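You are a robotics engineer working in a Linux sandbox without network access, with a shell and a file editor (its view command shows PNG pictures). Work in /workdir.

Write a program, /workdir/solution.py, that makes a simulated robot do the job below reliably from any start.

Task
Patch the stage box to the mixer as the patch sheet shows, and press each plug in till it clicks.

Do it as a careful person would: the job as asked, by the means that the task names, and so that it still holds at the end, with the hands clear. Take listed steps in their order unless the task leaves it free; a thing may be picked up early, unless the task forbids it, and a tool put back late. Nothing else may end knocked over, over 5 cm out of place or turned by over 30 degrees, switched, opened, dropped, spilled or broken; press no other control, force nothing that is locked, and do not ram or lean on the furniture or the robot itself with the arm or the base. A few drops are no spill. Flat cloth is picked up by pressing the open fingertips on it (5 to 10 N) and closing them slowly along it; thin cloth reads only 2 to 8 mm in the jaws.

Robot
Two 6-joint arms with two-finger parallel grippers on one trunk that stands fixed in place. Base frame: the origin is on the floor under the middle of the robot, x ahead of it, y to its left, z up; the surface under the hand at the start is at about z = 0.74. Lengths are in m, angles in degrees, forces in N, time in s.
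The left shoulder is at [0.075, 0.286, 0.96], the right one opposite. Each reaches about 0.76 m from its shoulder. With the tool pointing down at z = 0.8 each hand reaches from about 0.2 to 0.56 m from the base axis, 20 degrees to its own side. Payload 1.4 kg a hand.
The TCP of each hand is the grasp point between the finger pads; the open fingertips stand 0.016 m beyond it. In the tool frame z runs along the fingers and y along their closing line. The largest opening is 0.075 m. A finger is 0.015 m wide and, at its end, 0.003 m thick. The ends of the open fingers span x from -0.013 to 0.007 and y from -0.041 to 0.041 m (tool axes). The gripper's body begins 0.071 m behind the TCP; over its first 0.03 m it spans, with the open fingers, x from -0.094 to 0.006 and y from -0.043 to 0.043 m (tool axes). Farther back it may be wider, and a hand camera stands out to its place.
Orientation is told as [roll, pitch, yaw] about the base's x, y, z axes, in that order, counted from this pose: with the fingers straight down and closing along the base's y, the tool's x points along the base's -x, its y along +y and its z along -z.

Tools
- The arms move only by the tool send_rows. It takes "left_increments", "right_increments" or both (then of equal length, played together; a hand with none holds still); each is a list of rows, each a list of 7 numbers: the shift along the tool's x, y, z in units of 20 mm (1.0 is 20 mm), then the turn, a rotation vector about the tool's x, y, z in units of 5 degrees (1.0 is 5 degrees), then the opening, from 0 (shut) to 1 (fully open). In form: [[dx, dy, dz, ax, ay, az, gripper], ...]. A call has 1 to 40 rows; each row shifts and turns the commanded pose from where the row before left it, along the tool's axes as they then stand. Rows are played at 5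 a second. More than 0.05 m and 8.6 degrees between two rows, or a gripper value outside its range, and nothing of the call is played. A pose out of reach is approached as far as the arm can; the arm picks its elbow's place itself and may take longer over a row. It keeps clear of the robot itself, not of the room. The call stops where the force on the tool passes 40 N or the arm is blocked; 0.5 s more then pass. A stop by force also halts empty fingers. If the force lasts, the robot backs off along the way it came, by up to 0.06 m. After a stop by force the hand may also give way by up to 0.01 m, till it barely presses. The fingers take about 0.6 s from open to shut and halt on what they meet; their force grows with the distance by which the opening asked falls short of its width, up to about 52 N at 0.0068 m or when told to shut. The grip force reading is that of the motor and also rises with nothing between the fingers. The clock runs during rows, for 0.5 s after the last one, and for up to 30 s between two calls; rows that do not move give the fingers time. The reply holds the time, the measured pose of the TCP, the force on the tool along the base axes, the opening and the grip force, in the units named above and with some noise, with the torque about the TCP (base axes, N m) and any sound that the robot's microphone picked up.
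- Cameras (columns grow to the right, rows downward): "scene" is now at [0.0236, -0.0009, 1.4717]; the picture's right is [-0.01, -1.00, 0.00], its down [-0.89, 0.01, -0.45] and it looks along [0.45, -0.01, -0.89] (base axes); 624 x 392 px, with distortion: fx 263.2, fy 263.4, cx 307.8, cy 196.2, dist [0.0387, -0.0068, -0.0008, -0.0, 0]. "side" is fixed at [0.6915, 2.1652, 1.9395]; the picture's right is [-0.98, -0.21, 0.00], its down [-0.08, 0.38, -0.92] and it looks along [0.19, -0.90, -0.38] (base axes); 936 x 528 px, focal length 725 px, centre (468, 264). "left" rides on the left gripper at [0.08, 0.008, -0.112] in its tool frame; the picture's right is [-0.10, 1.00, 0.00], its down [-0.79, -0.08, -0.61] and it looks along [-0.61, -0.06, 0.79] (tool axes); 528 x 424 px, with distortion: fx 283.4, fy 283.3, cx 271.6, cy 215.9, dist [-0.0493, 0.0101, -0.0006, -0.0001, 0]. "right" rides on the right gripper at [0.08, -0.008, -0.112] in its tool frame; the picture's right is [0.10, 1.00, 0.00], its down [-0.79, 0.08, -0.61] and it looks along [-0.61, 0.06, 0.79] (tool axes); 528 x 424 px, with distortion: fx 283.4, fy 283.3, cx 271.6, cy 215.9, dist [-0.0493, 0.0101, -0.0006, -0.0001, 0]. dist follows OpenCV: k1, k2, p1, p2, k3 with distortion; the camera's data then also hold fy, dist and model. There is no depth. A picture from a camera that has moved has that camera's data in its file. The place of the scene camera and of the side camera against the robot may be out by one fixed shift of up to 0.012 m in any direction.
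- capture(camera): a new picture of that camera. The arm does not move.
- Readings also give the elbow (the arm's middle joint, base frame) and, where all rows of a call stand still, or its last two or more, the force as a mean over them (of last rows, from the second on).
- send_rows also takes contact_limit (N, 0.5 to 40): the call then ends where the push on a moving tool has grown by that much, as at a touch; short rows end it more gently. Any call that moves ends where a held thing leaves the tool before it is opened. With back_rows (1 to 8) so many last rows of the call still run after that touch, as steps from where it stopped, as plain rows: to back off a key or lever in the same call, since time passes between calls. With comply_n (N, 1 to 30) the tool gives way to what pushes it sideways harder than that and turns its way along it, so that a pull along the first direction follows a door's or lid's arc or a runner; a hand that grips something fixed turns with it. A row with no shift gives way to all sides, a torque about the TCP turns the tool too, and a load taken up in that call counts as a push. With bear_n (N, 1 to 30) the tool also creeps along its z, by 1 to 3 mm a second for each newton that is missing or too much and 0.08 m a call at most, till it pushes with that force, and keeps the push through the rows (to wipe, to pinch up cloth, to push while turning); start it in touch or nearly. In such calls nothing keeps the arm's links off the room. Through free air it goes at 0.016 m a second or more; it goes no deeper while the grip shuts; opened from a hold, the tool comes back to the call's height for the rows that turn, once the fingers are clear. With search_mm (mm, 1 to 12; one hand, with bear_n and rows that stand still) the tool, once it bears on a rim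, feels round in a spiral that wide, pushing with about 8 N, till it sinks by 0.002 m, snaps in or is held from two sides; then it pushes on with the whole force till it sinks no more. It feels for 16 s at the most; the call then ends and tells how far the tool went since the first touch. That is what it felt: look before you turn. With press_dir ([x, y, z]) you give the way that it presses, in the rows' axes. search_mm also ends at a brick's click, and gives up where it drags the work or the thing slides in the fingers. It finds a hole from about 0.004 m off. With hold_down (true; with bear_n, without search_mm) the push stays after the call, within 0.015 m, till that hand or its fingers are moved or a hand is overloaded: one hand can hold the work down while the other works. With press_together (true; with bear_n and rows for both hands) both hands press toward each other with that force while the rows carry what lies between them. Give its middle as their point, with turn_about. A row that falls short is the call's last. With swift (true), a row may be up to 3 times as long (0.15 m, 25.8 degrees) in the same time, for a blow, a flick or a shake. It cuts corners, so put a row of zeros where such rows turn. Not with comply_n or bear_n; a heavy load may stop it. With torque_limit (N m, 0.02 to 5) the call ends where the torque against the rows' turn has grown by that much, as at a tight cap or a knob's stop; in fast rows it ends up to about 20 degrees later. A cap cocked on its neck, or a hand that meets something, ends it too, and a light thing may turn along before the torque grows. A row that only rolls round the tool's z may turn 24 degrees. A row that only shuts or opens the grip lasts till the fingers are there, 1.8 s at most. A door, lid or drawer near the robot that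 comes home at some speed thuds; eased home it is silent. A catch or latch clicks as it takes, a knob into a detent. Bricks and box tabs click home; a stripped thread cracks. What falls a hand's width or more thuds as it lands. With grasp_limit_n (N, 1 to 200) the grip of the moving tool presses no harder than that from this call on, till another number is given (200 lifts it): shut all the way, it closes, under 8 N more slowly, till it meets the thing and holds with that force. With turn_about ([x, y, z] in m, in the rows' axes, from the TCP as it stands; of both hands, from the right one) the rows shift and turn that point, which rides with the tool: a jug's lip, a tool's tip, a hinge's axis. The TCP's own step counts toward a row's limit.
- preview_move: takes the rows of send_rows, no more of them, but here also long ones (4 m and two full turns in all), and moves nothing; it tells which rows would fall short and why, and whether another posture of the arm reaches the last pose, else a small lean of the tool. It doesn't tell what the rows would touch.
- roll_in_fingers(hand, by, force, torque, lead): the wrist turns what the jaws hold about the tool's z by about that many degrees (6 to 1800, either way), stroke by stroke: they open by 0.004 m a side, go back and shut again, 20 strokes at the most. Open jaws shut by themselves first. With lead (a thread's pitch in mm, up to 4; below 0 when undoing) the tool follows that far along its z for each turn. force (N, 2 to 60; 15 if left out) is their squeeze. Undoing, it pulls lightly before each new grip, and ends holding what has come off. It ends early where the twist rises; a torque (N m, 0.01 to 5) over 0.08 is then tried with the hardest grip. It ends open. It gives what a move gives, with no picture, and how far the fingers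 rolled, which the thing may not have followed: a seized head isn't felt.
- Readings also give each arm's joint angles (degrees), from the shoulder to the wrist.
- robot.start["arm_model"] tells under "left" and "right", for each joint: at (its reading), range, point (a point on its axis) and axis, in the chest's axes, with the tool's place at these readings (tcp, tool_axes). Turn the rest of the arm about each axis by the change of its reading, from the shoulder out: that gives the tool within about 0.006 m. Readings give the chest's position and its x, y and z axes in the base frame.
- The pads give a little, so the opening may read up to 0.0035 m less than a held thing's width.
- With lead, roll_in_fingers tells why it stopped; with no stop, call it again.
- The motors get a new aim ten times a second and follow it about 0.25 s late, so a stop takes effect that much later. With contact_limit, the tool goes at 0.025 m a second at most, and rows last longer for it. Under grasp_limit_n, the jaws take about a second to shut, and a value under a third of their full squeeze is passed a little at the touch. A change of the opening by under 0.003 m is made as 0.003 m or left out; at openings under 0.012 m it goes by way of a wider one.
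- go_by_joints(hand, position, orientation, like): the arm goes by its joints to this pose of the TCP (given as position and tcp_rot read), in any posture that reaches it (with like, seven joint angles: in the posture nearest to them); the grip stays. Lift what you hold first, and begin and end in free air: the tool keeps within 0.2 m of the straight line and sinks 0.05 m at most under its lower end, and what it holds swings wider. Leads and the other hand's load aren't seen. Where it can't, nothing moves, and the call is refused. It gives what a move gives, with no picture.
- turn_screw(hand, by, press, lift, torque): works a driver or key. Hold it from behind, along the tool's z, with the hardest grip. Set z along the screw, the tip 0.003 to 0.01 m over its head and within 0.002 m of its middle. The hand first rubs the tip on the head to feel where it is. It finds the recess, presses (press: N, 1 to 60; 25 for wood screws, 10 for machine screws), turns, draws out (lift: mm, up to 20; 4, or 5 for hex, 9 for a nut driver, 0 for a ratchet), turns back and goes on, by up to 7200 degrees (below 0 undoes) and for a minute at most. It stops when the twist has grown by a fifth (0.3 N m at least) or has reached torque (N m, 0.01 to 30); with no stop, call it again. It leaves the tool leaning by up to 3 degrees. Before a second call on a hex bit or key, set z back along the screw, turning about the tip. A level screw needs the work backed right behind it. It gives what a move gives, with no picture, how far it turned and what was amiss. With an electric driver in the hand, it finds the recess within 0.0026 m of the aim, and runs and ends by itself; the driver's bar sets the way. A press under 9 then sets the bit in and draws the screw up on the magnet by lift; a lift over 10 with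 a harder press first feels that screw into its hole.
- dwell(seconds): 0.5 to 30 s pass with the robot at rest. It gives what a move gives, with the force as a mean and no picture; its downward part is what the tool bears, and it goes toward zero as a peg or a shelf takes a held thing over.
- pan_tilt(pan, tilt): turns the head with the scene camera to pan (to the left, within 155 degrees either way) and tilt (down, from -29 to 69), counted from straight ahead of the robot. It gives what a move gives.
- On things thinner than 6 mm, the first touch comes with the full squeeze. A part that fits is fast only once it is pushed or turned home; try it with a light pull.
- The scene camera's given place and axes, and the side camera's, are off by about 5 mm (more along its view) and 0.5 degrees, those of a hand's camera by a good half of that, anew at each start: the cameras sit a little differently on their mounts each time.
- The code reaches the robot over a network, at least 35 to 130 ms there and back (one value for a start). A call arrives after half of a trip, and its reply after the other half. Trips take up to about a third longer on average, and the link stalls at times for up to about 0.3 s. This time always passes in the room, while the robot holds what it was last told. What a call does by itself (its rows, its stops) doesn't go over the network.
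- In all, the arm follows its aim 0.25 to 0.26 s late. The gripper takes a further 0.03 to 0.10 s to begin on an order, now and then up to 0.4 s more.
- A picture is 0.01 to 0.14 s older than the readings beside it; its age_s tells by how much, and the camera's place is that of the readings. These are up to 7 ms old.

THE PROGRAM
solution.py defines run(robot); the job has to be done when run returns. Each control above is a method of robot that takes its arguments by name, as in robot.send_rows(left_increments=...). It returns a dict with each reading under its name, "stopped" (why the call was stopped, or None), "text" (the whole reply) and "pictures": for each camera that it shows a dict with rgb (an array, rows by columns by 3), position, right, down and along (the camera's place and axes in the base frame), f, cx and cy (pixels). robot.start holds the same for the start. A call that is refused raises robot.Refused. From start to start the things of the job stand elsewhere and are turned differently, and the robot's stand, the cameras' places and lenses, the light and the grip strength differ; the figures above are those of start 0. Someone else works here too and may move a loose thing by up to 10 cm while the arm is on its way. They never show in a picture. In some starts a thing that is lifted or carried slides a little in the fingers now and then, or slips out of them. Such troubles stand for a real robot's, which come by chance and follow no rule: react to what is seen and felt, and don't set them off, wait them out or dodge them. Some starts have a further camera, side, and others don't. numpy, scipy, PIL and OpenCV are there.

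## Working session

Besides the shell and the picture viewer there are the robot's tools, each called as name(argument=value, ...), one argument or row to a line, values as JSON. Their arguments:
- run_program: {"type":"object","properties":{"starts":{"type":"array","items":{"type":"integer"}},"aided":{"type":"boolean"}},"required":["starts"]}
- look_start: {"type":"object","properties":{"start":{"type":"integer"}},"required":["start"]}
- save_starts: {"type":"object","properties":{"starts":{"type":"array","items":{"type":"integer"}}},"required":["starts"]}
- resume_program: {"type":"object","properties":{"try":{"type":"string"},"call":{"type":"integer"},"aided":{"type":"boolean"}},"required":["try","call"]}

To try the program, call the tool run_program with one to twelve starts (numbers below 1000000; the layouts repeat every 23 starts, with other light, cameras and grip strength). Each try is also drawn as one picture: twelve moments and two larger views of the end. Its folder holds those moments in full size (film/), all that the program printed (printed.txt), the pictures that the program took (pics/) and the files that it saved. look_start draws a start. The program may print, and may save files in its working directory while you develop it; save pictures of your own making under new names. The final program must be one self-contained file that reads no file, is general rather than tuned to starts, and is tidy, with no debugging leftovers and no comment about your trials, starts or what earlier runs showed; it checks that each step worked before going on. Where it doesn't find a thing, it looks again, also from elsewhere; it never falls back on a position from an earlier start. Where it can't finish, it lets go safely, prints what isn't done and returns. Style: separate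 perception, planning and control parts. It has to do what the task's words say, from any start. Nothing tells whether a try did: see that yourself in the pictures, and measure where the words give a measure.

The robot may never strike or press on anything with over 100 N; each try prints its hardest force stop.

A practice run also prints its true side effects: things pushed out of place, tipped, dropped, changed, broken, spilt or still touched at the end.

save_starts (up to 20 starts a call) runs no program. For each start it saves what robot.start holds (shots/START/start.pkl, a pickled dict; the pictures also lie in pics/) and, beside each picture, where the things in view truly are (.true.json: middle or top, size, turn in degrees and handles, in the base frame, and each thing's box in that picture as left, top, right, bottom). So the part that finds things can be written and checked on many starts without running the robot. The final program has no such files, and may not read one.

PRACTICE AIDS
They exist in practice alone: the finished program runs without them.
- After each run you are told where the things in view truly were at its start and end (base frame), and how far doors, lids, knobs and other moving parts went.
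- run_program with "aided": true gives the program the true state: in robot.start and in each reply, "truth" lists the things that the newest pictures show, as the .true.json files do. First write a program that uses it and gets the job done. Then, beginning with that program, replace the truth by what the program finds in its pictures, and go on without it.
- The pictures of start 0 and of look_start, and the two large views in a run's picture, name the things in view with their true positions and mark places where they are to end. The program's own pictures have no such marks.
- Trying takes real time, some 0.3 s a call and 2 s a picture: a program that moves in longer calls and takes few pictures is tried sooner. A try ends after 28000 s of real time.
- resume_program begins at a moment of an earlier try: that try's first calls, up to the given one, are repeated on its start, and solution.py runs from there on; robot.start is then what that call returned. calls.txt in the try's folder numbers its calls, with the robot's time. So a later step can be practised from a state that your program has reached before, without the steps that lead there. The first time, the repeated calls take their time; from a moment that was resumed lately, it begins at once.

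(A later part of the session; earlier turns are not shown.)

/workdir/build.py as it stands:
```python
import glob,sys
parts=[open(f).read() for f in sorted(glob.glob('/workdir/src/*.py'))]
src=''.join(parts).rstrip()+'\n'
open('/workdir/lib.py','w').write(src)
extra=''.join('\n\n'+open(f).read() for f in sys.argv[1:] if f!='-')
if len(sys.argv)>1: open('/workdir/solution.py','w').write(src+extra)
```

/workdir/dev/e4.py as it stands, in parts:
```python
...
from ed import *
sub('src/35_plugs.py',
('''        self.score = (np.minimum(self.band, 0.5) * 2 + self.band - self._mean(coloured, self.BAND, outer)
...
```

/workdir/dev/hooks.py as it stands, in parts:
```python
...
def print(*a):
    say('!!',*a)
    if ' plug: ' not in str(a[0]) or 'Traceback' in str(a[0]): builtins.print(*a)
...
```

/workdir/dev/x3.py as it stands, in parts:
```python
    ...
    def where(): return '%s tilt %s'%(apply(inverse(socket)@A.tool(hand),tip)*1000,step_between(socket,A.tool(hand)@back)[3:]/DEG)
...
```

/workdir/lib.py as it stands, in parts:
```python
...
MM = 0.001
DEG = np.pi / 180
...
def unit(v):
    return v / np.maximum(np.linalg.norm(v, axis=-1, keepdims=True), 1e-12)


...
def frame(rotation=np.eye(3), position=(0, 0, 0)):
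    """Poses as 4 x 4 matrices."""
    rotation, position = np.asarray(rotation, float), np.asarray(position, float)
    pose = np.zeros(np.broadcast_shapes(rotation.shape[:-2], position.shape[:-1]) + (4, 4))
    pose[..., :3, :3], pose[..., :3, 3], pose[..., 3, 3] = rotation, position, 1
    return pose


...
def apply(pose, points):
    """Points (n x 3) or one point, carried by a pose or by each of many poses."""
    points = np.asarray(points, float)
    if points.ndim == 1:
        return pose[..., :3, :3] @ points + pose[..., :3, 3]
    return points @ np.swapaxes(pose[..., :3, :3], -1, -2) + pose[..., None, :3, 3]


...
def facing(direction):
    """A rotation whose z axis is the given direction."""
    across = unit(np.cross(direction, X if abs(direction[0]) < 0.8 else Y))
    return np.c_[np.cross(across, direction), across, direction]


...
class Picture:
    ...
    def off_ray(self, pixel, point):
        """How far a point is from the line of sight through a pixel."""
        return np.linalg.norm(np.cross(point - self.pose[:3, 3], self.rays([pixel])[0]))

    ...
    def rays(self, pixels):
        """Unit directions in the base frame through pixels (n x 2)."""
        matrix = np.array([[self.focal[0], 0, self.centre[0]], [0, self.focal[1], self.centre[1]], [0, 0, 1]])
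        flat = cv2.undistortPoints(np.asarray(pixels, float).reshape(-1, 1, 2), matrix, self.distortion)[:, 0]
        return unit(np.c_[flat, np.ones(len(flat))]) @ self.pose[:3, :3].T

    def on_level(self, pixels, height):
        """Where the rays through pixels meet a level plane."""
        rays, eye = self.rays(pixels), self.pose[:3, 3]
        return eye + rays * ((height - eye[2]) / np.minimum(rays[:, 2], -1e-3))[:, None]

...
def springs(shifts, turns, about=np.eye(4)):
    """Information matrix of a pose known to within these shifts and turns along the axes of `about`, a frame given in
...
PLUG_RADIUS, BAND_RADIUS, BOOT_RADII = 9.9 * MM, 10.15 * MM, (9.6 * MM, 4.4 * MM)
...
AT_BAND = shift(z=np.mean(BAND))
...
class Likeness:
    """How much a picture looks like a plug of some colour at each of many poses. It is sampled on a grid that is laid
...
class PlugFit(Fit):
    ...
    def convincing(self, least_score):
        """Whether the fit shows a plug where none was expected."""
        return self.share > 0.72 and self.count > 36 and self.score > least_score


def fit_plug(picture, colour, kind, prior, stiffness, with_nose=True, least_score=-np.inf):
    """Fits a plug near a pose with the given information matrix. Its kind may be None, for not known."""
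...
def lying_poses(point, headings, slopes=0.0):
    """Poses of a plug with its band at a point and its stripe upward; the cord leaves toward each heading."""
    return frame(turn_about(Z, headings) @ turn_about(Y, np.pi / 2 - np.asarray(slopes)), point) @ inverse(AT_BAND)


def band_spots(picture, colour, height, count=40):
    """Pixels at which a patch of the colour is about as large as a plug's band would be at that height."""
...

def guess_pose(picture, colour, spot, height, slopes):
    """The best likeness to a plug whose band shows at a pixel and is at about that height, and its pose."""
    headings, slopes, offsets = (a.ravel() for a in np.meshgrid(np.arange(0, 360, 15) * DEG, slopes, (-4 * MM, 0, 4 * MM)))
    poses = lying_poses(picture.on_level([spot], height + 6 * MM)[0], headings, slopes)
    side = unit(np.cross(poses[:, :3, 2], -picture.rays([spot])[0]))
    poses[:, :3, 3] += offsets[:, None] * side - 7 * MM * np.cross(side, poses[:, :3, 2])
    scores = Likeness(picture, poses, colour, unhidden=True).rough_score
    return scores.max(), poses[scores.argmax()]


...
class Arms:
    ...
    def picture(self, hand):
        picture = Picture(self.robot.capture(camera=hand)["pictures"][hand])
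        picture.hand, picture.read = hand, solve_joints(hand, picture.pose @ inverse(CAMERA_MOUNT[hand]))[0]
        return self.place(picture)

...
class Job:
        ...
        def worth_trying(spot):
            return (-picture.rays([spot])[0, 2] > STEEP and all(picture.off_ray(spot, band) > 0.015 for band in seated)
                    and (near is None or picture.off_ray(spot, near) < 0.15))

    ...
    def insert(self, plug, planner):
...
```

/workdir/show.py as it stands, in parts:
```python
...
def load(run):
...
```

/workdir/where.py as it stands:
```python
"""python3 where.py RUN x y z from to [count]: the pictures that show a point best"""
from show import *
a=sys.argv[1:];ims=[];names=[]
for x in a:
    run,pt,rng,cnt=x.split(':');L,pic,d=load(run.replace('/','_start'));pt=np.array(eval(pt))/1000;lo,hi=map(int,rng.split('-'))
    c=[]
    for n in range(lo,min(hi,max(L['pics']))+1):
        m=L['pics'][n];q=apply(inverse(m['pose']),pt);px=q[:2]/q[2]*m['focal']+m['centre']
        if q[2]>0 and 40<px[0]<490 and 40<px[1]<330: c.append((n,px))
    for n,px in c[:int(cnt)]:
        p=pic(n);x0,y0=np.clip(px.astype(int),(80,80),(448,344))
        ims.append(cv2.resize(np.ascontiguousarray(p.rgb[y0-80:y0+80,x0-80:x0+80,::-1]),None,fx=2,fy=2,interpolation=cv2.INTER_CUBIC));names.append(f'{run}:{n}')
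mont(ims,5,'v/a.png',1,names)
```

```bash
cd /workdir && cat src/65_grasps.py; cat dev/hooks.py
```

```text
# ======================================================================================================================
# Planning: grasps, hand-overs and insertions
# ======================================================================================================================
# A grasp is the tool's pose in the plug's frame. A plug goes in from a grasp of its rear with the camera facing the
# stripe. Two hands fit on one plug only if one has its rear and the other its front, so they take turns at the ends.

FRONT, REAR = 7 * MM, 35 * MM
PICK_SHAPES = [(FRONT, (90, 102, 114, 125, 135), (38, 29, 24)), (REAR, (60, 72, 85, 100), (38, 29, 24))]
CRAMPED_PICK_SHAPES = [(-1 * MM, (75, 90, 105), (29, 24)), (21 * MM, (75, 95), (29, 24)), (42 * MM, (70, 90), (29, 24)),
                       (TAIL + 8 * MM, (70, 90, 110), (26, 15, 11)), (TAIL + 20 * MM, (70, 90, 110), (30, 20))]
MOVING_ASIDE = 6
TAKING_OPENING, LEAVING_OPENING, BACK_OFF = 44 * MM, 32 * MM, 50 * MM


def grasp_pose(along, lean, bearing, depth=10 * MM):
    """The fingers cross the plug's axis `along` it and reach `depth` past it. They lean from the way the nose points
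    by `lean` (below 0: with the camera toward the cord) and come from `bearing` round the axis, counted from the stripe."""
    rotation = turn((bearing + np.pi * (lean < 0)) * Z) @ turn((np.pi - lean) * Y)
    crossing = np.array([1.5 * MM, 0, FINGERTIP - (depth - 5.5 * MM * abs(np.cos(lean))) / abs(np.sin(lean))])
    return frame(rotation, along * Z - rotation @ crossing)


def holds_rear(grasp):
    return apply(grasp, 8 * MM * Z)[2] > (FRONT + REAR) / 2


def holds_cord(grasp):
    return apply(grasp, 8 * MM * Z)[2] > TAIL


def stands_in(pose, socket):
    """Whether a plug at a pose stands in a socket, home or not."""
    return separation(pose, socket)[0] < 0.02 and pose[2, 2] > np.cos(15 * DEG)


REAR_BEARINGS = np.array([0, 15, -15, 30, -30, 45, -45, 75, -75, 110, -110, 145, -145, 180]) * DEG
REAR_GRASPS = np.array([grasp_pose(REAR, lean * DEG, bearing) for lean in (32, 45) for bearing in REAR_BEARINGS]
                       + [grasp_pose(REAR + 3 * MM, 19 * DEG, bearing) for bearing in REAR_BEARINGS[:7]])
FRONT_GRASPS = np.array([grasp_pose(FRONT, lean * DEG, bearing * DEG) for lean in (-100, -120, -140)
                         for bearing in range(0, 360, 30)])


def meeting_poses(count=14000):
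    """Poses of a plug in the air between the hands."""
    random = np.random.default_rng(0)
    return frame(Rotation.random(count, random).as_matrix(), random.uniform((0.3, -0.26, 0.92), (0.48, 0.26, 1.05), (count, 3)))


def posture_cost(hand, tools):
    """How awkward tool poses are: near a joint limit, near the trunk or low; infinite out of reach."""
    margin = solve_joints(hand, tools)[1]
    camera, wrist = apply(tools, CAMERA_MOUNT[hand][:3, 3]), apply(tools, -TCP_FROM_WRIST)
    lowest = np.minimum(camera[..., 2], wrist[..., 2] - 0.04)
    cost = (0.5 * ramp(margin, 35 * DEG, 8 * DEG) + ramp(np.minimum(camera[..., 0], wrist[..., 0]), 0.2, 0.15)
            + 0.5 * ramp(lowest, 0.93, 0.85))
    return np.where(margin > 8 * DEG, cost, np.inf)


def drape_cost(hangs, grasp):
    """How far a cord that hangs these ways, in the plug's frame, comes to lie over the gripper, where it may hook on.
    From a grasp of the rear it is to fall straight out of the slot between the fingers."""
    fingers = grasp[:3, 2]
    if not holds_rear(grasp):
        return 0.5 * ramp(hangs @ fingers, 0, -0.7)
    return 1.2 * ramp(hangs @ unit(unit(Z - fingers[2] * fingers) + 0.85 * fingers), 0.9, 0.3)


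def grasps_gap(giver, held, grasps):
    """The least distance between the two grippers while each of the grasps takes over from the one held."""
    taker, gaps = OTHER[giver], []
    for back, away, openings in ((0, 0, (HELD_OPENING, TAKING_OPENING)), (0.025, 0, (HELD_OPENING, TAKING_OPENING)),
                                 (0, 0, (LEAVING_OPENING, HELD_OPENING)), (0, 0.025, (LEAVING_OPENING, HELD_OPENING))):
        relative = shift(z=away) @ inverse(held) @ grasps @ shift(z=-back)
        for hand, pose, opening, others in ((giver, relative, *openings), (taker, inverse(relative), *openings[::-1])):
            gaps.append(gripper_gap(hand, opening, apply(pose, gripper_points(OTHER[hand], round(others / MM)))).min(1))
    return np.min(gaps, 0)


class GraspPlanner:
    """Finds the cheapest way, through hand-overs, from a grasp of a plug to its socket."""

    MEETINGS = meeting_poses()
    known_costs, known_gaps = {}, {}

    def __init__(self, room, socket, leash, setbacks, failed_meetings):
        """After setbacks the choices get a random part, so that what has failed is not simply tried again."""
        self.room, self.socket, self.leash, self.failed_meetings = room, socket, leash, failed_meetings
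        self.random, self.doubt = np.random.default_rng(setbacks), min(0.5 * setbacks, 2.5)
        self.place_costs, self.hangs = self.place_cost(self.MEETINGS), self.hang(self.MEETINGS)
        self.values = {}

    def whim(self):
        return self.random.uniform(0, self.doubt)

    def hang(self, poses):
        """The way that the cord takes once it has left the plug, in the plug's frame."""
        to_leash = (self.leash.point - apply(poses, TAIL * Z)) / CORD_LENGTH
        ways = unit(2 * to_leash * np.linalg.norm(to_leash, axis=-1, keepdims=True) - Z)
        return (ways[:, None] @ poses[:, :3, :3])[:, 0]

    def leash_cost(self, poses):
        to_leash = self.leash.point - apply(poses, TAIL * Z)
        lead = np.linalg.norm(to_leash, axis=-1) + 0.03 * (1 - (unit(to_leash) * poses[..., :3, 2]).sum(-1))
        return ramp(self.leash.length - lead, 0.08, 0.01) + ramp(self.leash.length - lead, 0, -0.015) + 0.3 * (1 - poses[..., 0, 2])

    def place_cost(self, poses):
        """How ill a plug's poses suit a hand-over; a cord that doubles back along the plug gets between the fingers."""
        costs = self.leash_cost(poses) + 0.15 * separation(poses, self.socket)[1] + ramp(self.hang(poses)[:, 2], -0.35, -0.75)
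        for failed in self.failed_meetings:
            distance, angle = separation(failed, poses)
            costs += np.exp(-(distance / 0.15) ** 2 - (angle / (40 * DEG)) ** 2)
        return costs

    def insertion_cost(self, hand, grasp):
        """Infinite where the plug cannot be put in, and seen going in, from this grasp."""
        camera = apply(grasp, CAMERA_MOUNT[hand][:3, 3])
        bearing = np.arctan2(-camera[1], -camera[0])
        if abs(bearing) > 58 * DEG or not 0.035 < camera[2] < 0.145 or not holds_rear(grasp):
            return np.inf
        joints, margins = solve_joints(hand, np.array([shift(z=-3 * MM), shift(z=0.045)]) @ self.socket @ grasp)
        if margins.min() < 4 * DEG:
            return np.inf
        gap = self.room.gap(Posture(hand, joints, LEAVING_OPENING)).min()
        if gap < 2 * MM:
            return np.inf
        to_body = self.room.pushing_aim(hand, self.socket @ grasp, inverse(grasp)[:3, 3], -28 * Z)[1]
        to_leash = unit((apply(inverse(self.socket), self.leash.point)) * (1, 1, 0))
        to_cords = self.room.gap_to_cords(apply(self.socket, np.outer((1, 0.8, 0.6), camera)))
        return (ramp(margins.min(), 25 * DEG, 4 * DEG) + ramp(gap, 12 * MM, 2 * MM) + 0.6 * ramp(abs(bearing), 0, 50 * DEG)
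                + 2 * ramp(to_body, 0.015, 0) + 1.5 * ramp(to_cords[0], 0.07, 0.025) + ramp(to_cords.min(), 0.04, 0.01)
                + 1.5 * ramp(camera[2], 0.125, 0.06) * np.clip((0.12 - to_cords.min()) / 0.05, 0, 1)
                + ramp(unit(camera * (1, 1, 0)) @ to_leash, 0, 0.9))

    def meeting_costs(self, hand, grasp, remember):
        key = hand, grasp.tobytes()
        costs = self.known_costs.get(key)
        if costs is None:
            costs = posture_cost(hand, self.MEETINGS @ grasp).astype(np.float32)
        if remember:
            self.known_costs[key] = costs
        return costs + drape_cost(self.hangs, grasp)

    def hand_overs(self, giver, held, depth, remember=False):
        """The grasps that can take over from the one held, each with the cost from here to the socket, best first."""
        taker, grasps = OTHER[giver], FRONT_GRASPS if holds_rear(held) else REAR_GRASPS
        onward = np.array([self.value(taker, grasp, depth - 1, True) for grasp in grasps])
        if not np.isfinite(onward).any():
            return []
        key = giver, held.tobytes()
        gaps = self.known_gaps[key] if key in self.known_gaps else grasps_gap(giver, held, grasps)
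        if remember:
            self.known_gaps[key] = gaps
        giving = self.meeting_costs(giver, held, remember) + self.place_costs
        options = [(1 + rest + ramp(gap, 10 * MM, 3 * MM) + (giving + self.meeting_costs(taker, grasp, True)).min(), grasp)
                   for grasp, gap, rest in zip(grasps, gaps, onward) if gap > 3 * MM and rest < np.inf]
        return sorted((option for option in options if option[0] < np.inf), key=lambda option: option[0])

    def value(self, hand, grasp, depth=3, remember=False):
        """The cost from a grasp to the socket, with at most so many hand-overs."""
        key = hand, grasp.tobytes(), depth
        if key not in self.values:
            cost = self.insertion_cost(hand, grasp) if depth < 2 else self.value(hand, grasp, depth - 2, remember)
            if depth > 0 and cost > 2.5 + 1.5 * (depth > 1) and holds_rear(grasp) == (depth % 2 == 0):
                cost = min([cost] + [option[0] for option in self.hand_overs(hand, grasp, depth, remember)[:1]])
            self.values[key] = cost
        return self.values[key]

    def cost_to_go(self, hand, grasp):
        return self.value(hand, grasp, 2 if holds_rear(grasp) else 3)

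    def meeting(self, giver, held, grasp, near=None):
        """The best pose of the plug for a hand-over (rather near the given one), and its cost."""
        taker = OTHER[giver]

        def costs_of(poses):
            costs = posture_cost(giver, poses @ held) + posture_cost(taker, poses @ grasp) + self.place_cost(poses)
            costs += 0.3 * (posture_cost(giver, poses @ held @ shift(z=-BACK_OFF)) + posture_cost(taker, poses @ grasp @ shift(z=-BACK_OFF)))
            costs += drape_cost(self.hang(poses), held) + drape_cost(self.hang(poses), grasp)
            if near is not None:
                distance, angle = separation(near, poses)
                costs += 3 * distance + 0.3 * angle
            return costs

        def checked(poses, count):
            costs = costs_of(poses)
            order = [k for k in np.argsort(costs)[:count] if costs[k] < np.inf]
            poses, costs = poses[order], costs[order]
            for back in (0, BACK_OFF) if order else ():
                giving, taking = (Posture(hand, solve_joints(hand, poses @ tool @ shift(z=-back))[0], TAKING_OPENING)
                                  for hand, tool in ((giver, held), (taker, grasp)))
                links = np.linalg.norm(giving.balls[:, :, None] - taking.balls[:, None], axis=-1).min((1, 2)) - 0.085
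                gap = np.min([links, self.room.gap(giving), self.room.gap(taking), giving.gap_to_points(taking.balls, taking.radii),
                              taking.gap_to_points(giving.balls, giving.radii)], 0)
                costs = costs + np.where(gap > 0.012, 0.5 * ramp(gap, 0.04, 0.012), np.inf)
                costs += 3 * (self.room.depth_in_cords(giving) + self.room.depth_in_cords(taking))
            order = np.argsort(costs)
            return poses[order], costs[order]

        poses, costs = checked(self.MEETINGS if near is None else np.concatenate([near[None], self.MEETINGS]), 60)
        for size in (1.0, 0.6, 0.3):
            if len(poses):
                seeds = np.repeat(poses[:6], 150, 0)
                steps = self.random.normal(0, size, (len(seeds), 6)) * ([0.025] * 3 + [0.2] * 3)
                steps[::150] = 0
                poses, costs = checked(seeds @ step_pose(steps), 50)
        return (poses[0], costs[0]) if len(poses) else (None, np.inf)

    def next_hand_over(self, giver, held, near=None):
        """The other hand's grasp and the plug's pose for the next hand-over."""
        best, least = None, np.inf
        options = self.hand_overs(giver, held, 2 if holds_rear(held) else 3)
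        giving = self.meeting_costs(giver, held, False) + self.place_costs
        for number, (cost, grasp) in enumerate(options[:12]):
            if number >= 4 and best is not None:
                break
            pose, meeting_cost = self.meeting(giver, held, grasp, near)
            cost += self.whim() + meeting_cost - (giving + self.meeting_costs(OTHER[giver], grasp, True)).min()
            if cost < least:
                best, least = (grasp, pose), cost
        if best is None:
            raise Trouble("no way to pass the plug to the other hand")
        return best

    def upright_place(self, hand, held, now):
        """Joint angles at which the plug is turned as for its socket while its cord can still swing clear under it."""
        poses = frame(self.socket[:3, :3], self.MEETINGS[:1500, :3, 3] - 0.04 * Z)
        joints, margins = solve_joints(hand, poses @ held)
        costs = (self.leash_cost(poses) + 2 * separation(now, poses)[0] + 0.5 * ramp(margins, 20 * DEG, 5 * DEG)
                 + 3 * np.linalg.norm((poses[:, :3, 3] + 0.05 * X - self.leash.point)[:, :2], axis=1))
        order = np.argsort(np.where(margins > 4 * DEG, costs, np.inf))[:300]
        posture = Posture(hand, joints[order], HELD_OPENING, held)
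        gap = np.minimum(self.room.gap(posture), posture.gap_to_arm(Posture(OTHER[hand], PARKING[OTHER[hand]], FULL_OPENING)))
        return joints[order[np.argmin(costs[order] + 5 * ramp(gap, 0.035, 0.015) + 20 * self.room.depth_in_cords(posture))]]

    def picks(self, pose, neighbours, failed):
        """Ways to pick up a plug at a pose, as (cost, hand, grasp, opening), best first. `neighbours` are points in
        other plugs that lie about, and `failed` are grasps that did not work. Where the plug lies cramped it may be
        taken anywhere, even by its cord, to be moved aside first."""
        if stands_in(pose, self.socket):
            return sorted(((self.insertion_cost(hand, grasp) + self.whim(), hand, grasp, LEAVING_OPENING) for hand in HANDS
                           for grasp in REAR_GRASPS if self.insertion_cost(hand, grasp) < np.inf), key=lambda option: option[0])
        ranked = []
        for shapes in (PICK_SHAPES, CRAMPED_PICK_SHAPES):
            if ranked and ranked[0][0] < 5.5:
                break
            options = sorted((option for shape in shapes for option in self.picks_of_shape(pose, neighbours, *shape)),
                             key=lambda option: option[0])
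            for cost, hand, grasp, opening in options:
                if cost < (ranked[0][0] - 1 if ranked else np.inf):
                    cost += sum(2.5 * np.exp(-(np.linalg.norm(grasp[:3, 3] - other[:3, 3]) / 0.01) ** 2) for other in failed)
                    cost += MOVING_ASIDE + 1 if holds_cord(grasp) else min(self.cost_to_go(hand, grasp), MOVING_ASIDE)
                    ranked = sorted(ranked + [(cost, hand, grasp, opening)], key=lambda option: option[0])
        return ranked

    def picks_of_shape(self, pose, neighbours, along, leans, openings):
        up, lying, crossing = np.arctan2(-pose[2, 1], -pose[2, 0]), abs(pose[2, 2]) < 0.3, apply(pose, along * Z)
        room_below = crossing[2] - self.room.ground(crossing) - 1.0 * MM
        leans, tilts = (a.ravel() * DEG for a in np.meshgrid(np.outer(leans, (1, -1)), (0, 13, -13, 25, -25) if lying
                                                              else (0, 30, -30, 60, -60, 90, -90)))
        grasps = np.array([grasp_pose(along, lean, up + tilt, np.clip(room_below - 0.012 * abs(np.sin(tilt)), 5 * MM, 0.01))
                           for lean, tilt in zip(leans, tilts)])
        tools = np.stack([pose @ grasps, pose @ grasps @ shift(z=-0.022), pose @ grasps @ shift(z=-BACK_OFF),
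                          shift(z=0.06) @ pose @ grasps])
        for hand in HANDS:
            joints, margins = solve_joints(hand, tools)
            usable = np.flatnonzero(margins.min(0) > 4 * DEG)
            if len(usable):
                crowding = np.array([self.crowding(Posture(hand, joints[:3, usable].reshape(-1, 6), opening * MM), neighbours)
                                     .reshape(3, -1).max(0) + 0.4 * rank ** 2 for rank, opening in enumerate(openings)])
                costs = (crowding.min(0) + ramp(margins[:, usable].min(0), 15 * DEG, 4 * DEG)
                         + np.abs(tilts[usable]) * (3 if lying else 0.5) + 1.5 * ramp(np.abs(leans[usable]), 110 * DEG, 160 * DEG))
                for k, cost, rank in zip(usable, costs, crowding.argmin(0)):
                    yield cost + self.whim(), hand, grasps[k], openings[rank] * MM

    def crowding(self, posture, neighbours):
        """The cost of how near an arm, down at the table, comes to other things."""
        gap = np.minimum(self.room.gap(posture), self.room.height(posture, tips=False))
        to_plugs = posture.gap_to_points(neighbours, PLUG_RADIUS) if len(neighbours) else 1
        cost = ramp(gap, 0.01, 1 * MM) + ramp(gap, 0, -2 * MM) + np.minimum(1.5 * ramp(to_plugs, 5 * MM, 1 * MM), 14)
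        return np.where(gap > -7 * MM, cost, np.inf)

    def way_aside(self, pose, neighbours):
        """A level shift that takes a plug to a nearby open place on the table."""
        ways = (np.arange(0.04, 0.3, 0.02)[:, None, None] * ring(np.arange(24) * 15 * DEG)).reshape(-1, 3)
        spines = apply(pose, PLUG_SPINE) * (1, 1, 0) + (self.room.calibration.table() + PLUG_RADIUS) * Z + ways[:, None]
        costs = (4 * np.linalg.norm(ways, axis=1) + 3 * ramp(self.room.gap_to_panels(spines).min(1), 0.07, 0.03)
                 + ramp(self.leash.length - np.linalg.norm(spines[:, -1] - self.leash.point, axis=1), 0.07, 0.02)
                 + 5 * ramp(np.abs(apply(inverse(self.room.calibration.panel("mixer")), spines)[..., 0] + 0.04).max(1), 0.09, 0.13))
        if len(neighbours):
            costs += 2 * ramp(np.linalg.norm(spines[:, :, None] - neighbours, axis=-1).min((1, 2)), 0.06, 0.03)
        return ways[costs.argmin()]

    def resting_place(self, hand, held, now, neighbours):
        """A pose beside the mixer at which the plug can be let go, lying or with its nose on the table."""
        count, table = 3000, self.room.calibration.table()
        slopes = self.random.uniform(0, 75 * DEG, count)
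        spots = self.random.uniform((-0.1, 0.21, 0), (0.05, 0.33, 0), (count, 3))
        spots[::2, 1] *= -1
        spots = apply(self.room.calibration.panel("mixer"), spots)
        spots[:, 2] = table + 3 * MM + PLUG_RADIUS * np.cos(slopes) + 0.045 * np.sin(slopes)
        poses = (lying_poses(spots, self.random.uniform(-np.pi, np.pi, count), slopes)
                 @ frame(turn_about(Z, self.random.normal(-np.arctan2(held[1, 2], held[0, 2]), 25 * DEG, count))))
        joints, margins = solve_joints(hand, np.stack([poses @ held, poses @ held @ shift(z=-BACK_OFF)]))
        distance, angle = separation(now, poses)
        costs = self.leash_cost(poses) + ramp(margins.min(0), 20 * DEG, 5 * DEG) + slopes + 3 * distance + 0.2 * angle
        if len(neighbours):
            costs += ramp(np.linalg.norm(spots[:, None] - neighbours, axis=-1).min(1), 0.07, 0.04)
        for k in [k for k in np.argsort(costs) if margins[:, k].min() > 4 * DEG][:600]:
            if self.crowding(Posture(hand, joints[:, k], LEAVING_OPENING), neighbours).max() < 1:
                return poses[k]
        raise Trouble("no place to put the plug down")


import pickle, time, traceback
np.set_printoptions(precision=1,suppress=True,linewidth=220)
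DEV={'n':0,'call':0,'fits':[],'truth':{},'pics':{},'depth':0}
CAP=2100
SC=np.r_[[1000]*3,[1/DEG]*3]
def desc(g):
    z=g[:3,2];b=np.arccos(-z[2])/DEG*(1 if g[2,0]<0 else -1);c=apply(g,CAMERA_MOUNT['left'][:3,3]*[1,0,1])
    return '%s%.0f b%.0f f%.0f'%('R' if holds_rear(g) else 'N',apply(g,8*MM*Z)[2]*1000,b,np.arctan2(z[1],z[0])/DEG)
LOG=[]
def say(*a):
    if not LOG: LOG.append(open('log.txt','w'))
    LOG[0].write(' '*DEV['depth']+' '.join(str(x) for x in a)+'\n');LOG[0].flush()
import builtins
def print(*a):
    say('!!',*a)
    if ' plug: ' not in str(a[0]) or 'Traceback' in str(a[0]): builtins.print(*a)
class TimeUp(BaseException): pass
class Spy:
    def __init__(s,r): s.r=r;s.start=r.start;s.Refused=r.Refused
    def capture(s,camera):
        r=s.r.capture(camera=camera);DEV['n']+=1;DEV['call']+=1
        for t in r.get('truth',[]): DEV['truth'][t['name']]=t
        return r
    def send_rows(s,**k):
        if DEV.get('preview') and len(list(k.values())[0])>4:
            t=s.r.preview_move(**{a:b for a,b in k.items() if 'incr' in a})['text'];DEV['call']+=1
            if 'short' in t or DEV['preview']==1: say('PREVIEW',t[:600]);DEV['preview']=2
        r=s.r.send_rows(**k);DEV['call']+=1
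        if r['clock']>CAP: raise TimeUp()
        h='left' if 'left_increments' in k else 'right'
        extra=[l for l in r['text'].split('\n') if l.strip() and not l.startswith(('left','right','chest','head','clock','stops so'))]
        F=np.array(r[h+'_contact_force'])
        if extra or r['stopped'] or len(k)>1 or np.linalg.norm(F)>18: say('#%d'%DEV['call'],h,{a:b for a,b in k.items() if 'incr' not in a and a!='press_dir'},'t%.0f'%r['clock'],'F',F,'w',r[h+'_gripper_width'],'STOP' if r['stopped'] else '',r['stopped'] or '',extra)
        return r
    def go_by_joints(s,**k):
        DEV['call']+=1
        try: r=s.r.go_by_joints(**k)
        except Exception as e: say('RELAX REFUSED',e);raise
        extra=[l for l in r['text'].split('\n') if l.strip() and not l.startswith(('left','right','chest','head','clock'))]
        d=(np.array(r[k['hand']+'_position'])-k['position'])*1000
        if any('heard' in l for l in extra) or r['stopped'] or abs(d).max()>12: say('RELAX',d,r['stopped'],extra)
        return r
    def __getattr__(s,n): return getattr(s.r,n)
def wrap(cls,name,after=None,before=None):
    f=getattr(cls,name)
    def g(self,*a,**k):
        if before: say('>',name,before(self,*a,**k));DEV['depth']+=1
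        try: r=f(self,*a,**k)
        finally:
            if before: DEV['depth']-=1
        if after:
            t=after(self,r,*a,**k)
            if t: say(name,t)
        return r
    setattr(cls,name,g)
def _pic(self,p,hand):
    p.n=DEV['n'];DEV['pics'][p.n]=dict(pose=p.pose,grippers=p.grippers,hand=hand,call=DEV['call'],read=p.read,focal=p.focal,centre=p.centre,distortion=p.distortion)
wrap(Arms,'picture',_pic)
_fp=fit_plug
def fit_plug(picture,colour,kind,prior,stiff,*a,**k):
    f=_fp(picture,colour,kind,prior,stiff,*a,**k)
    if kind:
        DEV['fits'].append(('plug',picture.n,picture.pose,colour,kind,f.pose,f.with_stripe,prior,stiff))
        say('pic%d %s fit'%(picture.n,picture.hand),colour,kind,'share %.2f n%.0f sc%.1f fr%.2f st%d'%(f.share,f.count,f.score,f.front,f.with_stripe),step_between(prior,f.pose)*SC,'' if f.good() else 'BAD')
    return f
_fps=find_plugs
def find_plugs(picture,colour,*a):
    r=_fps(picture,colour,*a)
    for f in r:
        DEV['fits'].append(('plug',picture.n,picture.pose,colour,f.kind() or 'female',f.pose,f.with_stripe,None,None));say(' found',colour,f.kind(),'fr%.2f s%.2f n%.0f sc%.1f st%d'%(f.front,f.share,f.count,f.score,f.with_stripe),f.pose[:3,3]*1000,f.pose[:3,2])
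    return r
def _scan(self,r,p,*a):
    o=[]
    for pl in r:
        t=DEV['truth'].get(str(pl));o.append('%s%s%s%s'%(pl.colour[0],pl.kind[0],(pl.middle()*1000).round().astype(int),'' if not t else 'e%.0f'%(1000*np.linalg.norm(pl.middle()-t['centre']))))
    return 'pic%d '%p.n+' '.join(o)
wrap(Job,'scan',_scan)
_fpa=fit_panel
def fit_panel(picture,name,pose,a,b):
    f=_fpa(picture,name,pose,a,b)
    if b<=2*DEG and a>2.5*MM:
        DEV['fits'].append(('panel',picture.n,picture.pose,name,f.pose));say('pic%d'%picture.n,name,'share %.2f n%.0f/%.0f'%(f.share,f.count,f.expected),step_between(pose,f.pose)*SC)
    return f
for _n in ('pick','insert','hand_over','locate','put_down','pull_aside','recover','try_socket','tug','free_cord','drive_home'): wrap(Job,_n,before=lambda s,p,*a,**k:'%s call%d t%.0f cpu%.0f'%(p,DEV['call'],s.arms.reading['clock'],time.process_time()))
wrap(Job,'study_grasp',lambda s,r,p,*a,**k:'%s %s w%.1f'%(s.hand,desc(s.held),s.arms.opening(s.hand)*1000))
wrap(Job,'sight_socket',lambda s,r,p,*a,**k:'tip %s tilt %s F %s'%(r[1]*1000,step_between(r[0],p.pose)[3:]/DEG,s.arms.force(s.hand)))
wrap(GraspPlanner,'picks',lambda s,r,*a:['%.1f %s %s o%.0f'%(c,h,desc(g),o*1000) for c,h,g,o in r[:2]] or 'none')
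wrap(GraspPlanner,'next_hand_over',lambda s,r,g,held,*a:'%s at %s gap %.0f'%(desc(r[0]),(r[1][:3,3]*1000).round(),grasps_gap(g,held,r[0][None])[0]*1000))
wrap(Arms,'settle',lambda s,r,h,goal,*a,**k:'%s'%(step_between(goal,s.tool(h))*SC))
wrap(Arms,'follow',lambda s,r,h,path,*a,**k:('lag %s F %s'%(s.lags[h][0]*1000,s.force(h)) if np.linalg.norm(s.lags[h][0])>0.008 else '') if r else 'FAILED lag '+str(s.lags[h].ravel()*SC)+' %s miss %s goal %s q %s now %s'%(h,step_between(forward(h,path[-1]),s.tool(h))*SC,forward(h,path[-1])[:3,3]*1000,s.calibration.read_joints(h,path[-1])/DEG,s._read_joints(h)/DEG))
wrap(Job,'press',lambda s,r,p,socket,held,d,f:'%dN %s'%(f,step_between(socket,s.arms.tool(s.hand)@inverse(held))*SC))
def dump(job=None):
    pickle.dump({'fits':DEV['fits'],'pics':DEV['pics'],'panels':job and {n:job.calibration.panel(n) for n in job.calibration.place_of},'cal':job and job.calibration.__dict__|{'mount_fits':{}},'plugs':job and {str(p):p.pose for p in job.plugs}},open('log.pkl','wb'))

for _n in ('find_panel_again','survey','calibrate','read_sheet','inspect','withdraw','give_way'): wrap(Job,_n,before=lambda s,*a,**k:'%s call%d t%.0f cpu%.0f'%(a,DEV['call'],s.arms.reading['clock'],time.process_time()))
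wrap(Calibration,'add_sight',lambda s,r,hand,read,cam,name,fit,moved:'pic%d %s %s s%.2f %s %s'%(DEV['n'],hand,name,fit.share,fit.pose[:3,3]*1000,'NEW PLACE' if moved else ''))
wrap(Job,'look_into_sockets',lambda s,r,*a:{str(p):round(h*1000,1) for p,h in r.items()} or 'nothing')
wrap(Job,'read_sheet',lambda s,r:[(str(p),p.index) for p in s.plugs])
wrap(Job,'__init__',lambda s,r,*a:DEV.update(job=s))
_run=run
def run(robot):
    try: _run(Spy(robot))
    except TimeUp: print('TIME UP')
    except Exception: print(traceback.format_exc())
    job=DEV['job']
    import resource
    print('SEATED',len(job.room.seated),*['%s%s%d'%(p.colour[0],p.kind[0].upper(),p.setbacks) for p in job.plugs if p.setbacks])
    dump(job)
```

```bash
cd /workdir && cat t54.py t56.py t55.py; cat src/20_picture.py | head -150
```

```text
from show import *
import time
from multiprocessing import Pool
np.set_printoptions(precision=0,suppress=True,linewidth=200)
C=[('023_start42',188,232,'red'),('023_start44',144,190,'yellow'),('023_start43',129,148,'yellow'),('023_start37',161,205,'red'),('023_start36',123,149,'blue'),('023_start45',122,134,'yellow')]
def one(c):
    run,a,b,col=c;L,pic,d=load(run);out=[];t=time.process_time()
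    for n in range(a,b+1):
        p=pic(n)
        for f in find_plugs(p,col,0.74,lambda s:-p.rays([s])[0][2]>0.62,2.3): out.append((apply(f.pose,22*MM*Z),n,f))
    txt='%s %.1fs/pic'%(run[-2:],(time.process_time()-t)/(b-a+1))
    while out:
        g=[o for o in out if np.linalg.norm(o[0]-out[0][0])<0.025];out=[o for o in out if np.linalg.norm(o[0]-g[0][0])>=0.025]
        txt+='\n   %s x%d %s sh%.2f sc%.1f ax%.1f first %d'%(g[0][0]*1000,len(g),''.join((o[2].kind() or '?')[0] for o in g),np.mean([o[2].share for o in g]),np.mean([o[2].score for o in g]),g[0][2].pose[2,2],g[0][1])
    return txt
if __name__=='__main__':
    for t in Pool(2).map(one,C,1): print(t)
from show import *
np.set_printoptions(precision=2,suppress=True,linewidth=200)
L,pic,d=load('023_start42');a,b=pic(188),pic(199)
def tri(u,v):
    r,s=a.rays([u])[0],b.rays([v])[0];t=np.linalg.lstsq(np.c_[r,-s],b.pose[:3,3]-a.pose[:3,3],rcond=None)[0];return a.pose[:3,3]+t[0]*r
print(tri((388,79),(355,175)),tri((406,90),(360,191)),a.pose[:3,3])
p=a;spot=(388,79)
for h in (0.77,0.795,0.82,0.845):
  for sl in (-35,0,35):
    headings,slopes,offsets=(x.ravel() for x in np.meshgrid(np.arange(0,360,15)*DEG,[sl*DEG],(-4*MM,0,4*MM)))
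    poses=lying_poses(p.on_level([spot],h+6*MM)[0],headings,slopes);side=unit(np.cross(poses[:,:3,2],-p.rays([spot])[0]))
    poses[:,:3,3]+=offsets[:,None]*side-7*MM*np.cross(side,poses[:,:3,2]);K=Likeness(p,poses,'red',True)
    print(h,sl,K.rough_score.reshape(24,3).max(1).round(1))
"""regression: loose plugs found in the logged scans"""
from show import *
import time
from multiprocessing import Pool
def one(run):
    L,pic,d=load(run);F={};t=time.process_time();lost=[];tot=0
    for f in L['fits']:
        if f[0]=='plug' and f[7] is None: F.setdefault((f[1],f[3]),[]).append(f[5])
    for (n,col),poses in list(F.items())[:28]:
        p=pic(n);g=find_plugs(p,col,0.74,lambda s:min(p.off_ray(s,q[:3,3]) for q in poses)<0.06,2.8)
        for q in poses:
            tot+=1
            if not any(separation(q,f.pose)[0]<0.012 for f in g): lost.append((n,col))
    return run,tot,lost,round(time.process_time()-t)
if __name__=='__main__':
    for t in Pool(2).map(one,['023_start%d'%s for s in (36,37,39,40,42,43,44,45)],1): print(*t)
# ======================================================================================================================
# Perception: pictures and edge fitting
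# ======================================================================================================================

GRAY = np.ones(3) / 3
HUES = {"red": (-20, 12), "orange": (12, 35), "yellow": (35, 75), "green": (85, 165), "blue": (195, 250)}
COLOUR_MIXES = {"red": (1.2, -0.8, -0.4), "orange": (1.1, -0.2, -0.9), "yellow": (0.6, 0.6, -1.2),
                "green": (-1, 2, -1), "blue": (-1.1, -0.5, 1.6)}


class Picture:
    """One camera picture. `pose` is the camera's, and `grippers` lists hand, tool pose and opening of each hand."""

    def __init__(self, data):
        self.rgb = np.asarray(data["rgb"])[..., :3]
        self.height, self.width = self.rgb.shape[:2]
        self.focal = np.array([data["f"], data.get("fy", data["f"])], float)
        self.centre = np.array([data["cx"], data["cy"]], float)
        self.distortion = np.array(data.get("dist", np.zeros(5)), float)
        u, _, v = np.linalg.svd(np.c_[data["right"], data["down"], data["along"]])
        self.pose = frame(u @ v, data["position"])
        self.grippers = []
        light = (self.rgb.astype(np.float32) / 255) ** 2.2
        self.light = cv2.GaussianBlur(light / self._white(light), (0, 0), 0.6)
        self.tones = np.minimum(self.light, 1.2) ** 0.45
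        self._shades = {}

    @staticmethod
    def _white(light):
        """The colour of white. Most of any view is grey or white, so the median hue of what is not burnt out tells it."""
        pixels = light[::4, ::4].reshape(-1, 3)
        top = pixels.max(1)
        usable = pixels[(top > 0.02) & (top < 0.93)]
        if len(usable) < 50:
            return np.ones(3, np.float32)
        cast = np.median(usable / usable.mean(1, keepdims=True), 0)
        return (cast * max(np.percentile(top / cast.max(), 90), 0.2)).astype(np.float32)

    def shade(self, colour):
        """An image of how far each pixel has a lead's colour, with its brightness, its darkest channel, and whether it
        is on a cord of another colour. Blue cords are not told there, as the stage box is blue too."""
        if colour not in self._shades:
            hue, saturation, value = cv2.split(cv2.cvtColor(self.tones, cv2.COLOR_RGB2HSV))
            vivid = np.clip((saturation - 0.28) / 0.2, 0, 1) * np.clip((value - 0.1) / 0.08, 0, 1)
            low, high = HUES[colour]
            foreign = (vivid > 0.7) & ((hue - low + 6) % 360 > high - low + 12) & ((hue + 20) % 360 < 185)
            foreign = cv2.dilate(cv2.erode(foreign.astype(np.float32), np.ones((3, 3))), np.ones((7, 7)))
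            self._shades[colour] = np.dstack([vivid * ((hue - low) % 360 < high - low), value, self.tones.min(2), foreign])
        return self._shades[colour]

    def under_cords(self, points, own_colour="blue"):
        return self.sample(self.project(points), self.shade(own_colour))[..., 3] > 0.5

    def shows(self, points, margin=1.0 * MM):
        """Which points are in view and not behind a gripper."""
        seen = self.inside(self.project(points), 3)
        for hand, tool, opening in self.grippers:
            back = inverse(tool)
            seen &= ~gripper_hides(hand, opening, apply(back, self.pose[:3, 3]), apply(back, points), margin)
        return seen

    def off_ray(self, pixel, point):
        """How far a point is from the line of sight through a pixel."""
        return np.linalg.norm(np.cross(point - self.pose[:3, 3], self.rays([pixel])[0]))

    def project(self, points):
        """Pixels of points of the base frame; far outside the picture for those not in front of the lens."""
        local = (points - self.pose[:3, 3]) @ self.pose[:3, :3]
        depth = np.maximum(local[..., 2], 1e-6)
        x, y = np.clip(local[..., 0] / depth, -2, 2), np.clip(local[..., 1] / depth, -2, 2)
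        k1, k2, p1, p2, k3 = self.distortion
        r2 = x * x + y * y
        gain = 1 + r2 * (k1 + r2 * (k2 + r2 * k3))
        pixels = np.stack([x * gain + 2 * p1 * x * y + p2 * (r2 + 2 * x * x),
                           y * gain + p1 * (r2 + 2 * y * y) + 2 * p2 * x * y], -1) * self.focal + self.centre
        return np.where(((local[..., 2] > 0.01) & (r2 < 2.5))[..., None], pixels, -1000.0)

    def rays(self, pixels):
        """Unit directions in the base frame through pixels (n x 2)."""
        matrix = np.array([[self.focal[0], 0, self.centre[0]], [0, self.focal[1], self.centre[1]], [0, 0, 1]])
        flat = cv2.undistortPoints(np.asarray(pixels, float).reshape(-1, 1, 2), matrix, self.distortion)[:, 0]
        return unit(np.c_[flat, np.ones(len(flat))]) @ self.pose[:3, :3].T

    def on_level(self, pixels, height):
        """Where the rays through pixels meet a level plane."""
        rays, eye = self.rays(pixels), self.pose[:3, 3]
        return eye + rays * ((height - eye[2]) / np.minimum(rays[:, 2], -1e-3))[:, None]

    def inside(self, pixels, margin=1):
        return ((pixels[..., 0] >= margin) & (pixels[..., 0] <= self.width - 1 - margin)
                & (pixels[..., 1] >= margin) & (pixels[..., 1] <= self.height - 1 - margin))

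    def sample(self, pixels, image=None, method=cv2.INTER_LINEAR):
        image = self.light if image is None else image
        flat = pixels.reshape(-1, 2).astype(np.float32)
        width = min(len(flat), 4096)
        padded = np.resize(flat, (-(-len(flat) // width), width, 2))
        values = cv2.remap(image, padded, None, method).reshape((-1,) + image.shape[2:])
        return values[:len(flat)].reshape(pixels.shape[:-1] + image.shape[2:])

    def flatten(self, pose, x_range, y_range, pitch, image=None):
        """The plane z = 0 of a pose as an image, x upward and y to the left, and the mask of what is in view."""
        x = np.arange(x_range[1], x_range[0], -pitch) - pitch / 2
        y = np.arange(y_range[1], y_range[0], -pitch) - pitch / 2
        pixels = self.project(pose[:3, 3] + x[:, None, None] * pose[:3, 0] + y[None, :, None] * pose[:3, 1])
        return self.sample(pixels, image), self.inside(pixels)


class Edges:
    """Points on the edges of a model: their tangent, the way to the brighter side, the colour mix in which that side
    is brighter, a weight, and whether either side may be the brighter one."""

    def __init__(self):
        self.parts = []

    def add(self, points, tangent, brighter, mix=GRAY, weight=1.0, either=False):
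        points = np.atleast_2d(points)
        columns = [np.broadcast_to(np.asarray(c, float), points.shape) for c in (points, tangent, brighter, mix)]
        self.parts.append(np.hstack(columns + [np.broadcast_to([weight, either], (len(points), 2))]))

    def add_line(self, a, b, spacing, brighter, **more):
        a, b = np.asarray(a, float), np.asarray(b, float)
        count = max(1, round(np.linalg.norm(b - a) / spacing))
        self.add(a + ((np.arange(count) + 0.5) / count)[:, None] * (b - a), unit(b - a), brighter, **more)

    def add_rectangle(self, middle, along, across, spacing, bright=True, **more):
        """A rectangle of half sides `along` and `across`, brighter or darker than its surroundings."""
        for out, side in ((along, across), (-along, across), (across, along), (-across, along)):
            short = side - 1.0 * MM * unit(side)
            self.add_line(middle + out - short, middle + out + short, spacing, unit(out) * (-1 if bright else 1), **more)

    def add_circle(self, middle, radius, count, bright=True, **more):
        out = ring(np.arange(count) * 2 * np.pi / count)
        self.add(middle + radius * out, np.cross(Z, out), -out if bright else out, **more)

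    def table(self):
        return np.vstack(self.parts)


def ring(angles):
    return np.stack([np.cos(angles), np.sin(angles), np.zeros_like(angles)], -1)


def find_edges(picture, pose, edges, reach):
    """Looks for each model edge along its normal in the picture.

    Returns the normals, how far along them (in pixels) the edges were found, and weights (0: not found).
    """
    points = apply(pose, edges[:, :3])
    pixels = picture.project(points)
```

```bash
cd /workdir && cat > e1.py <<'EOF'
import sys;sys.path.insert(0,'dev')
from ed import *
p='src/35_plugs.py'
s=open(p).read()
i=s.index('def guess_pose(')
s=s[:i]+'''def guess_poses(picture, colour, spot, height, slopes):
    """Likely poses of a plug whose band shows at a pixel and is at about that height, as (likeness, pose), best first."""
    headings, slopes, offsets = (a.ravel() for a in np.meshgrid(np.arange(0, 360, 15) * DEG, np.multiply(slopes, DEG),
                                                                (-4 * MM, 0, 4 * MM), indexing="ij"))
    poses = lying_poses(picture.on_level([spot], height + 6 * MM)[0], headings, slopes)
    side = unit(np.cross(poses[:, :3, 2], -picture.rays([spot])[0]))
    poses[:, :3, 3] += offsets[:, None] * side - 7 * MM * np.cross(side, poses[:, :3, 2])
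    scores = Likeness(picture, poses, colour, unhidden=True).rough_score
    rivals = np.where(np.cos(headings - headings[:, None]) > np.cos(35 * DEG), scores, -np.inf).max(1)
    return [(scores[k], poses[k]) for k in np.argsort(-scores) if scores[k] >= rivals[k]]


def fit_at_spot(picture, colour, kind, spot, table, least_score):
    """The fit of a plug whose band shows at a pixel, or None. It may lie on the table, or else lean or hang higher up."""
    lying = springs((2.5 * MM, 4 * MM, 4 * MM), (10 * DEG, 4 * DEG, 1.0), AT_BAND)
    guess = guess_poses(picture, colour, spot, table + PLUG_RADIUS, [0])[0][1]
    fit = fit_plug(picture, colour, kind, guess, lying, least_score=least_score - 0.1)
    best, bar = (fit, fit.merit + 12) if fit.convincing(least_score) else (None, -np.inf)
    if best and best.share > 0.85:
        return best
    guesses = [guess for height in (0.03, 0.055, 0.08, 0.105)
               for guess in guess_poses(picture, colour, spot, table + height, (-35, 0, 35, 70))[:3]]
    for score, guess in sorted(guesses, key=lambda pair: -pair[0])[:8]:
        if score > least_score - 0.3 and not (best and best.share > 0.85):
            sight = frame(guess[:3, :3].T @ facing(picture.rays([spot])[0]), AT_BAND[:3, 3])
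            fit = fit_plug(picture, colour, kind, guess, springs((4 * MM, 4 * MM, 0.012), 17 * DEG, sight), least_score=least_score + 0.2)
            if fit.convincing(least_score) and fit.merit > bar and apply(fit.pose, AT_BAND[:3, 3])[2] > table:
                best, bar = fit, fit.merit
    return best


def find_plugs(picture, colour, kind, table, worth_trying, least_score):
    """The fits of all plugs of a colour (and kind, or None) that show at spots of a picture which are worth trying."""
    scores = {spot: guess_poses(picture, colour, spot, table + 0.03, (-30, 0, 40))[0][0]
              for spot in band_spots(picture, colour, table + 0.025) if worth_trying(spot)}
    found = []
    for spot in sorted(scores, key=scores.get, reverse=True)[:8]:
        if scores[spot] > 1.5 and all(picture.off_ray(spot, apply(fit.pose, AT_BAND[:3, 3])) > 0.012 for fit in found):
            fit = fit_at_spot(picture, colour, kind, spot, table, least_score)
            if fit and all(np.linalg.norm(fit.pose[:3, 3] - known.pose[:3, 3]) > 0.015 for known in found):
                found.append(fit)
    return found

'''
open(p,'w').write(s)
EOF
python3 e1.py && python3 build.py && cat > t57.py <<'EOF'
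from show import *
import lib,time
np.set_printoptions(precision=2,suppress=True,linewidth=200)
L,pic,d=load('023_start42')
_f=lib.fit_plug
def f(p,c,k,g,*a,**kw):
    r=_f(p,c,k,g,*a,**kw);h=lambda q:np.arctan2(q[1,2],q[0,2])/DEG
    print('  h%.0f z%.0f -> h%.0f sl%.2f'%(h(g),apply(g,AT_BAND[:3,3])[2]*1000,h(r.pose),r.pose[2,2]),apply(r.pose,AT_BAND[:3,3])*1000,'sh%.2f n%.0f sc%.1f m%.0f st%d'%(r.share,r.count,r.score,r.merit,r.with_stripe));return r
lib.fit_plug=f
for n,spot in ((188,(388,79)),(199,(355,175))):
    print(n);t=time.time();r=lib.fit_at_spot(pic(n),'red','female',spot,0.74,2.3);print(r and r.share,time.time()-t)
EOF
python3 t57.py; python3 where.py 023/42:370,-200,800:188-232:6
```

```text
188
  h-75 z748 -> h-70 sl-0.06 [ 371.41 -186.54  748.33] sh0.24 n15 sc2.8 m-14 st0
  h-15 z795 -> h-17 sl0.20 [ 372.65 -201.81  787.39] sh0.35 n32 sc2.8 m-4 st1
  h-135 z843 -> h-133 sl0.10 [ 358.92 -230.77  844.09] sh0.26 n16 sc3.2 m-11 st1
  h-15 z820 -> h-18 sl-0.29 [ 361.97 -215.27  819.51] sh0.36 n24 sc3.0 m-1 st1
  h-75 z820 -> h-77 sl-0.66 [ 363.85 -211.51  821.  ] sh0.32 n20 sc3.0 m-5 st0
  h-60 z846 -> h-66 sl-0.60 [ 361.44 -215.32  827.32] sh0.28 n18 sc3.3 m-9 st0
  h0 z846 -> h-1 sl0.39 [ 361.71 -227.85  845.27] sh0.28 n17 sc2.5 m-9 st1
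  h-75 z795 -> h-76 sl-0.75 [ 368.94 -198.87  796.91] sh0.30 n18 sc2.2 m-8 st0
  h-75 z768 -> h-70 sl0.08 [ 369.7  -204.89  788.71] sh0.29 n18 sc2.5 m-9 st0
None 2.0848331451416016
199
  h-75 z748 -> h-61 sl-0.06 [ 376.57 -182.06  749.55] sh0.32 n20 sc1.6 m-6 st0
  h15 z845 -> h27 sl-0.50 [ 359.16 -229.28  839.33] sh0.34 n30 sc2.0 m-6 st1
  h0 z820 -> h-3 sl-0.22 [ 363.42 -216.65  817.39] sh0.27 n24 sc2.6 m-14 st1
  h-15 z795 -> h-22 sl-0.25 [ 369.44 -193.38  776.62] sh0.38 n24 sc2.2 m1 st0
  h-75 z820 -> h-76 sl-0.75 [ 366.36 -206.7   809.58] sh0.40 n24 sc2.8 m2 st0
  h-75 z795 -> h-63 sl-0.71 [ 365.5  -206.9   809.03] sh0.38 n24 sc3.0 m1 st0
  h-135 z843 -> h-135 sl0.00 [ 363.29 -232.42  843.18] sh0.00 n0 sc2.5 m0 st0
  h-75 z845 -> h-41 sl-0.94 [ 362.36 -231.64  868.41] sh0.33 n20 sc0.9 m-4 st1
  h-15 z770 -> h-19 sl0.06 [ 373.14 -193.2   787.02] sh0.34 n29 sc2.7 m-5 st1
None 2.0434577465057373
```

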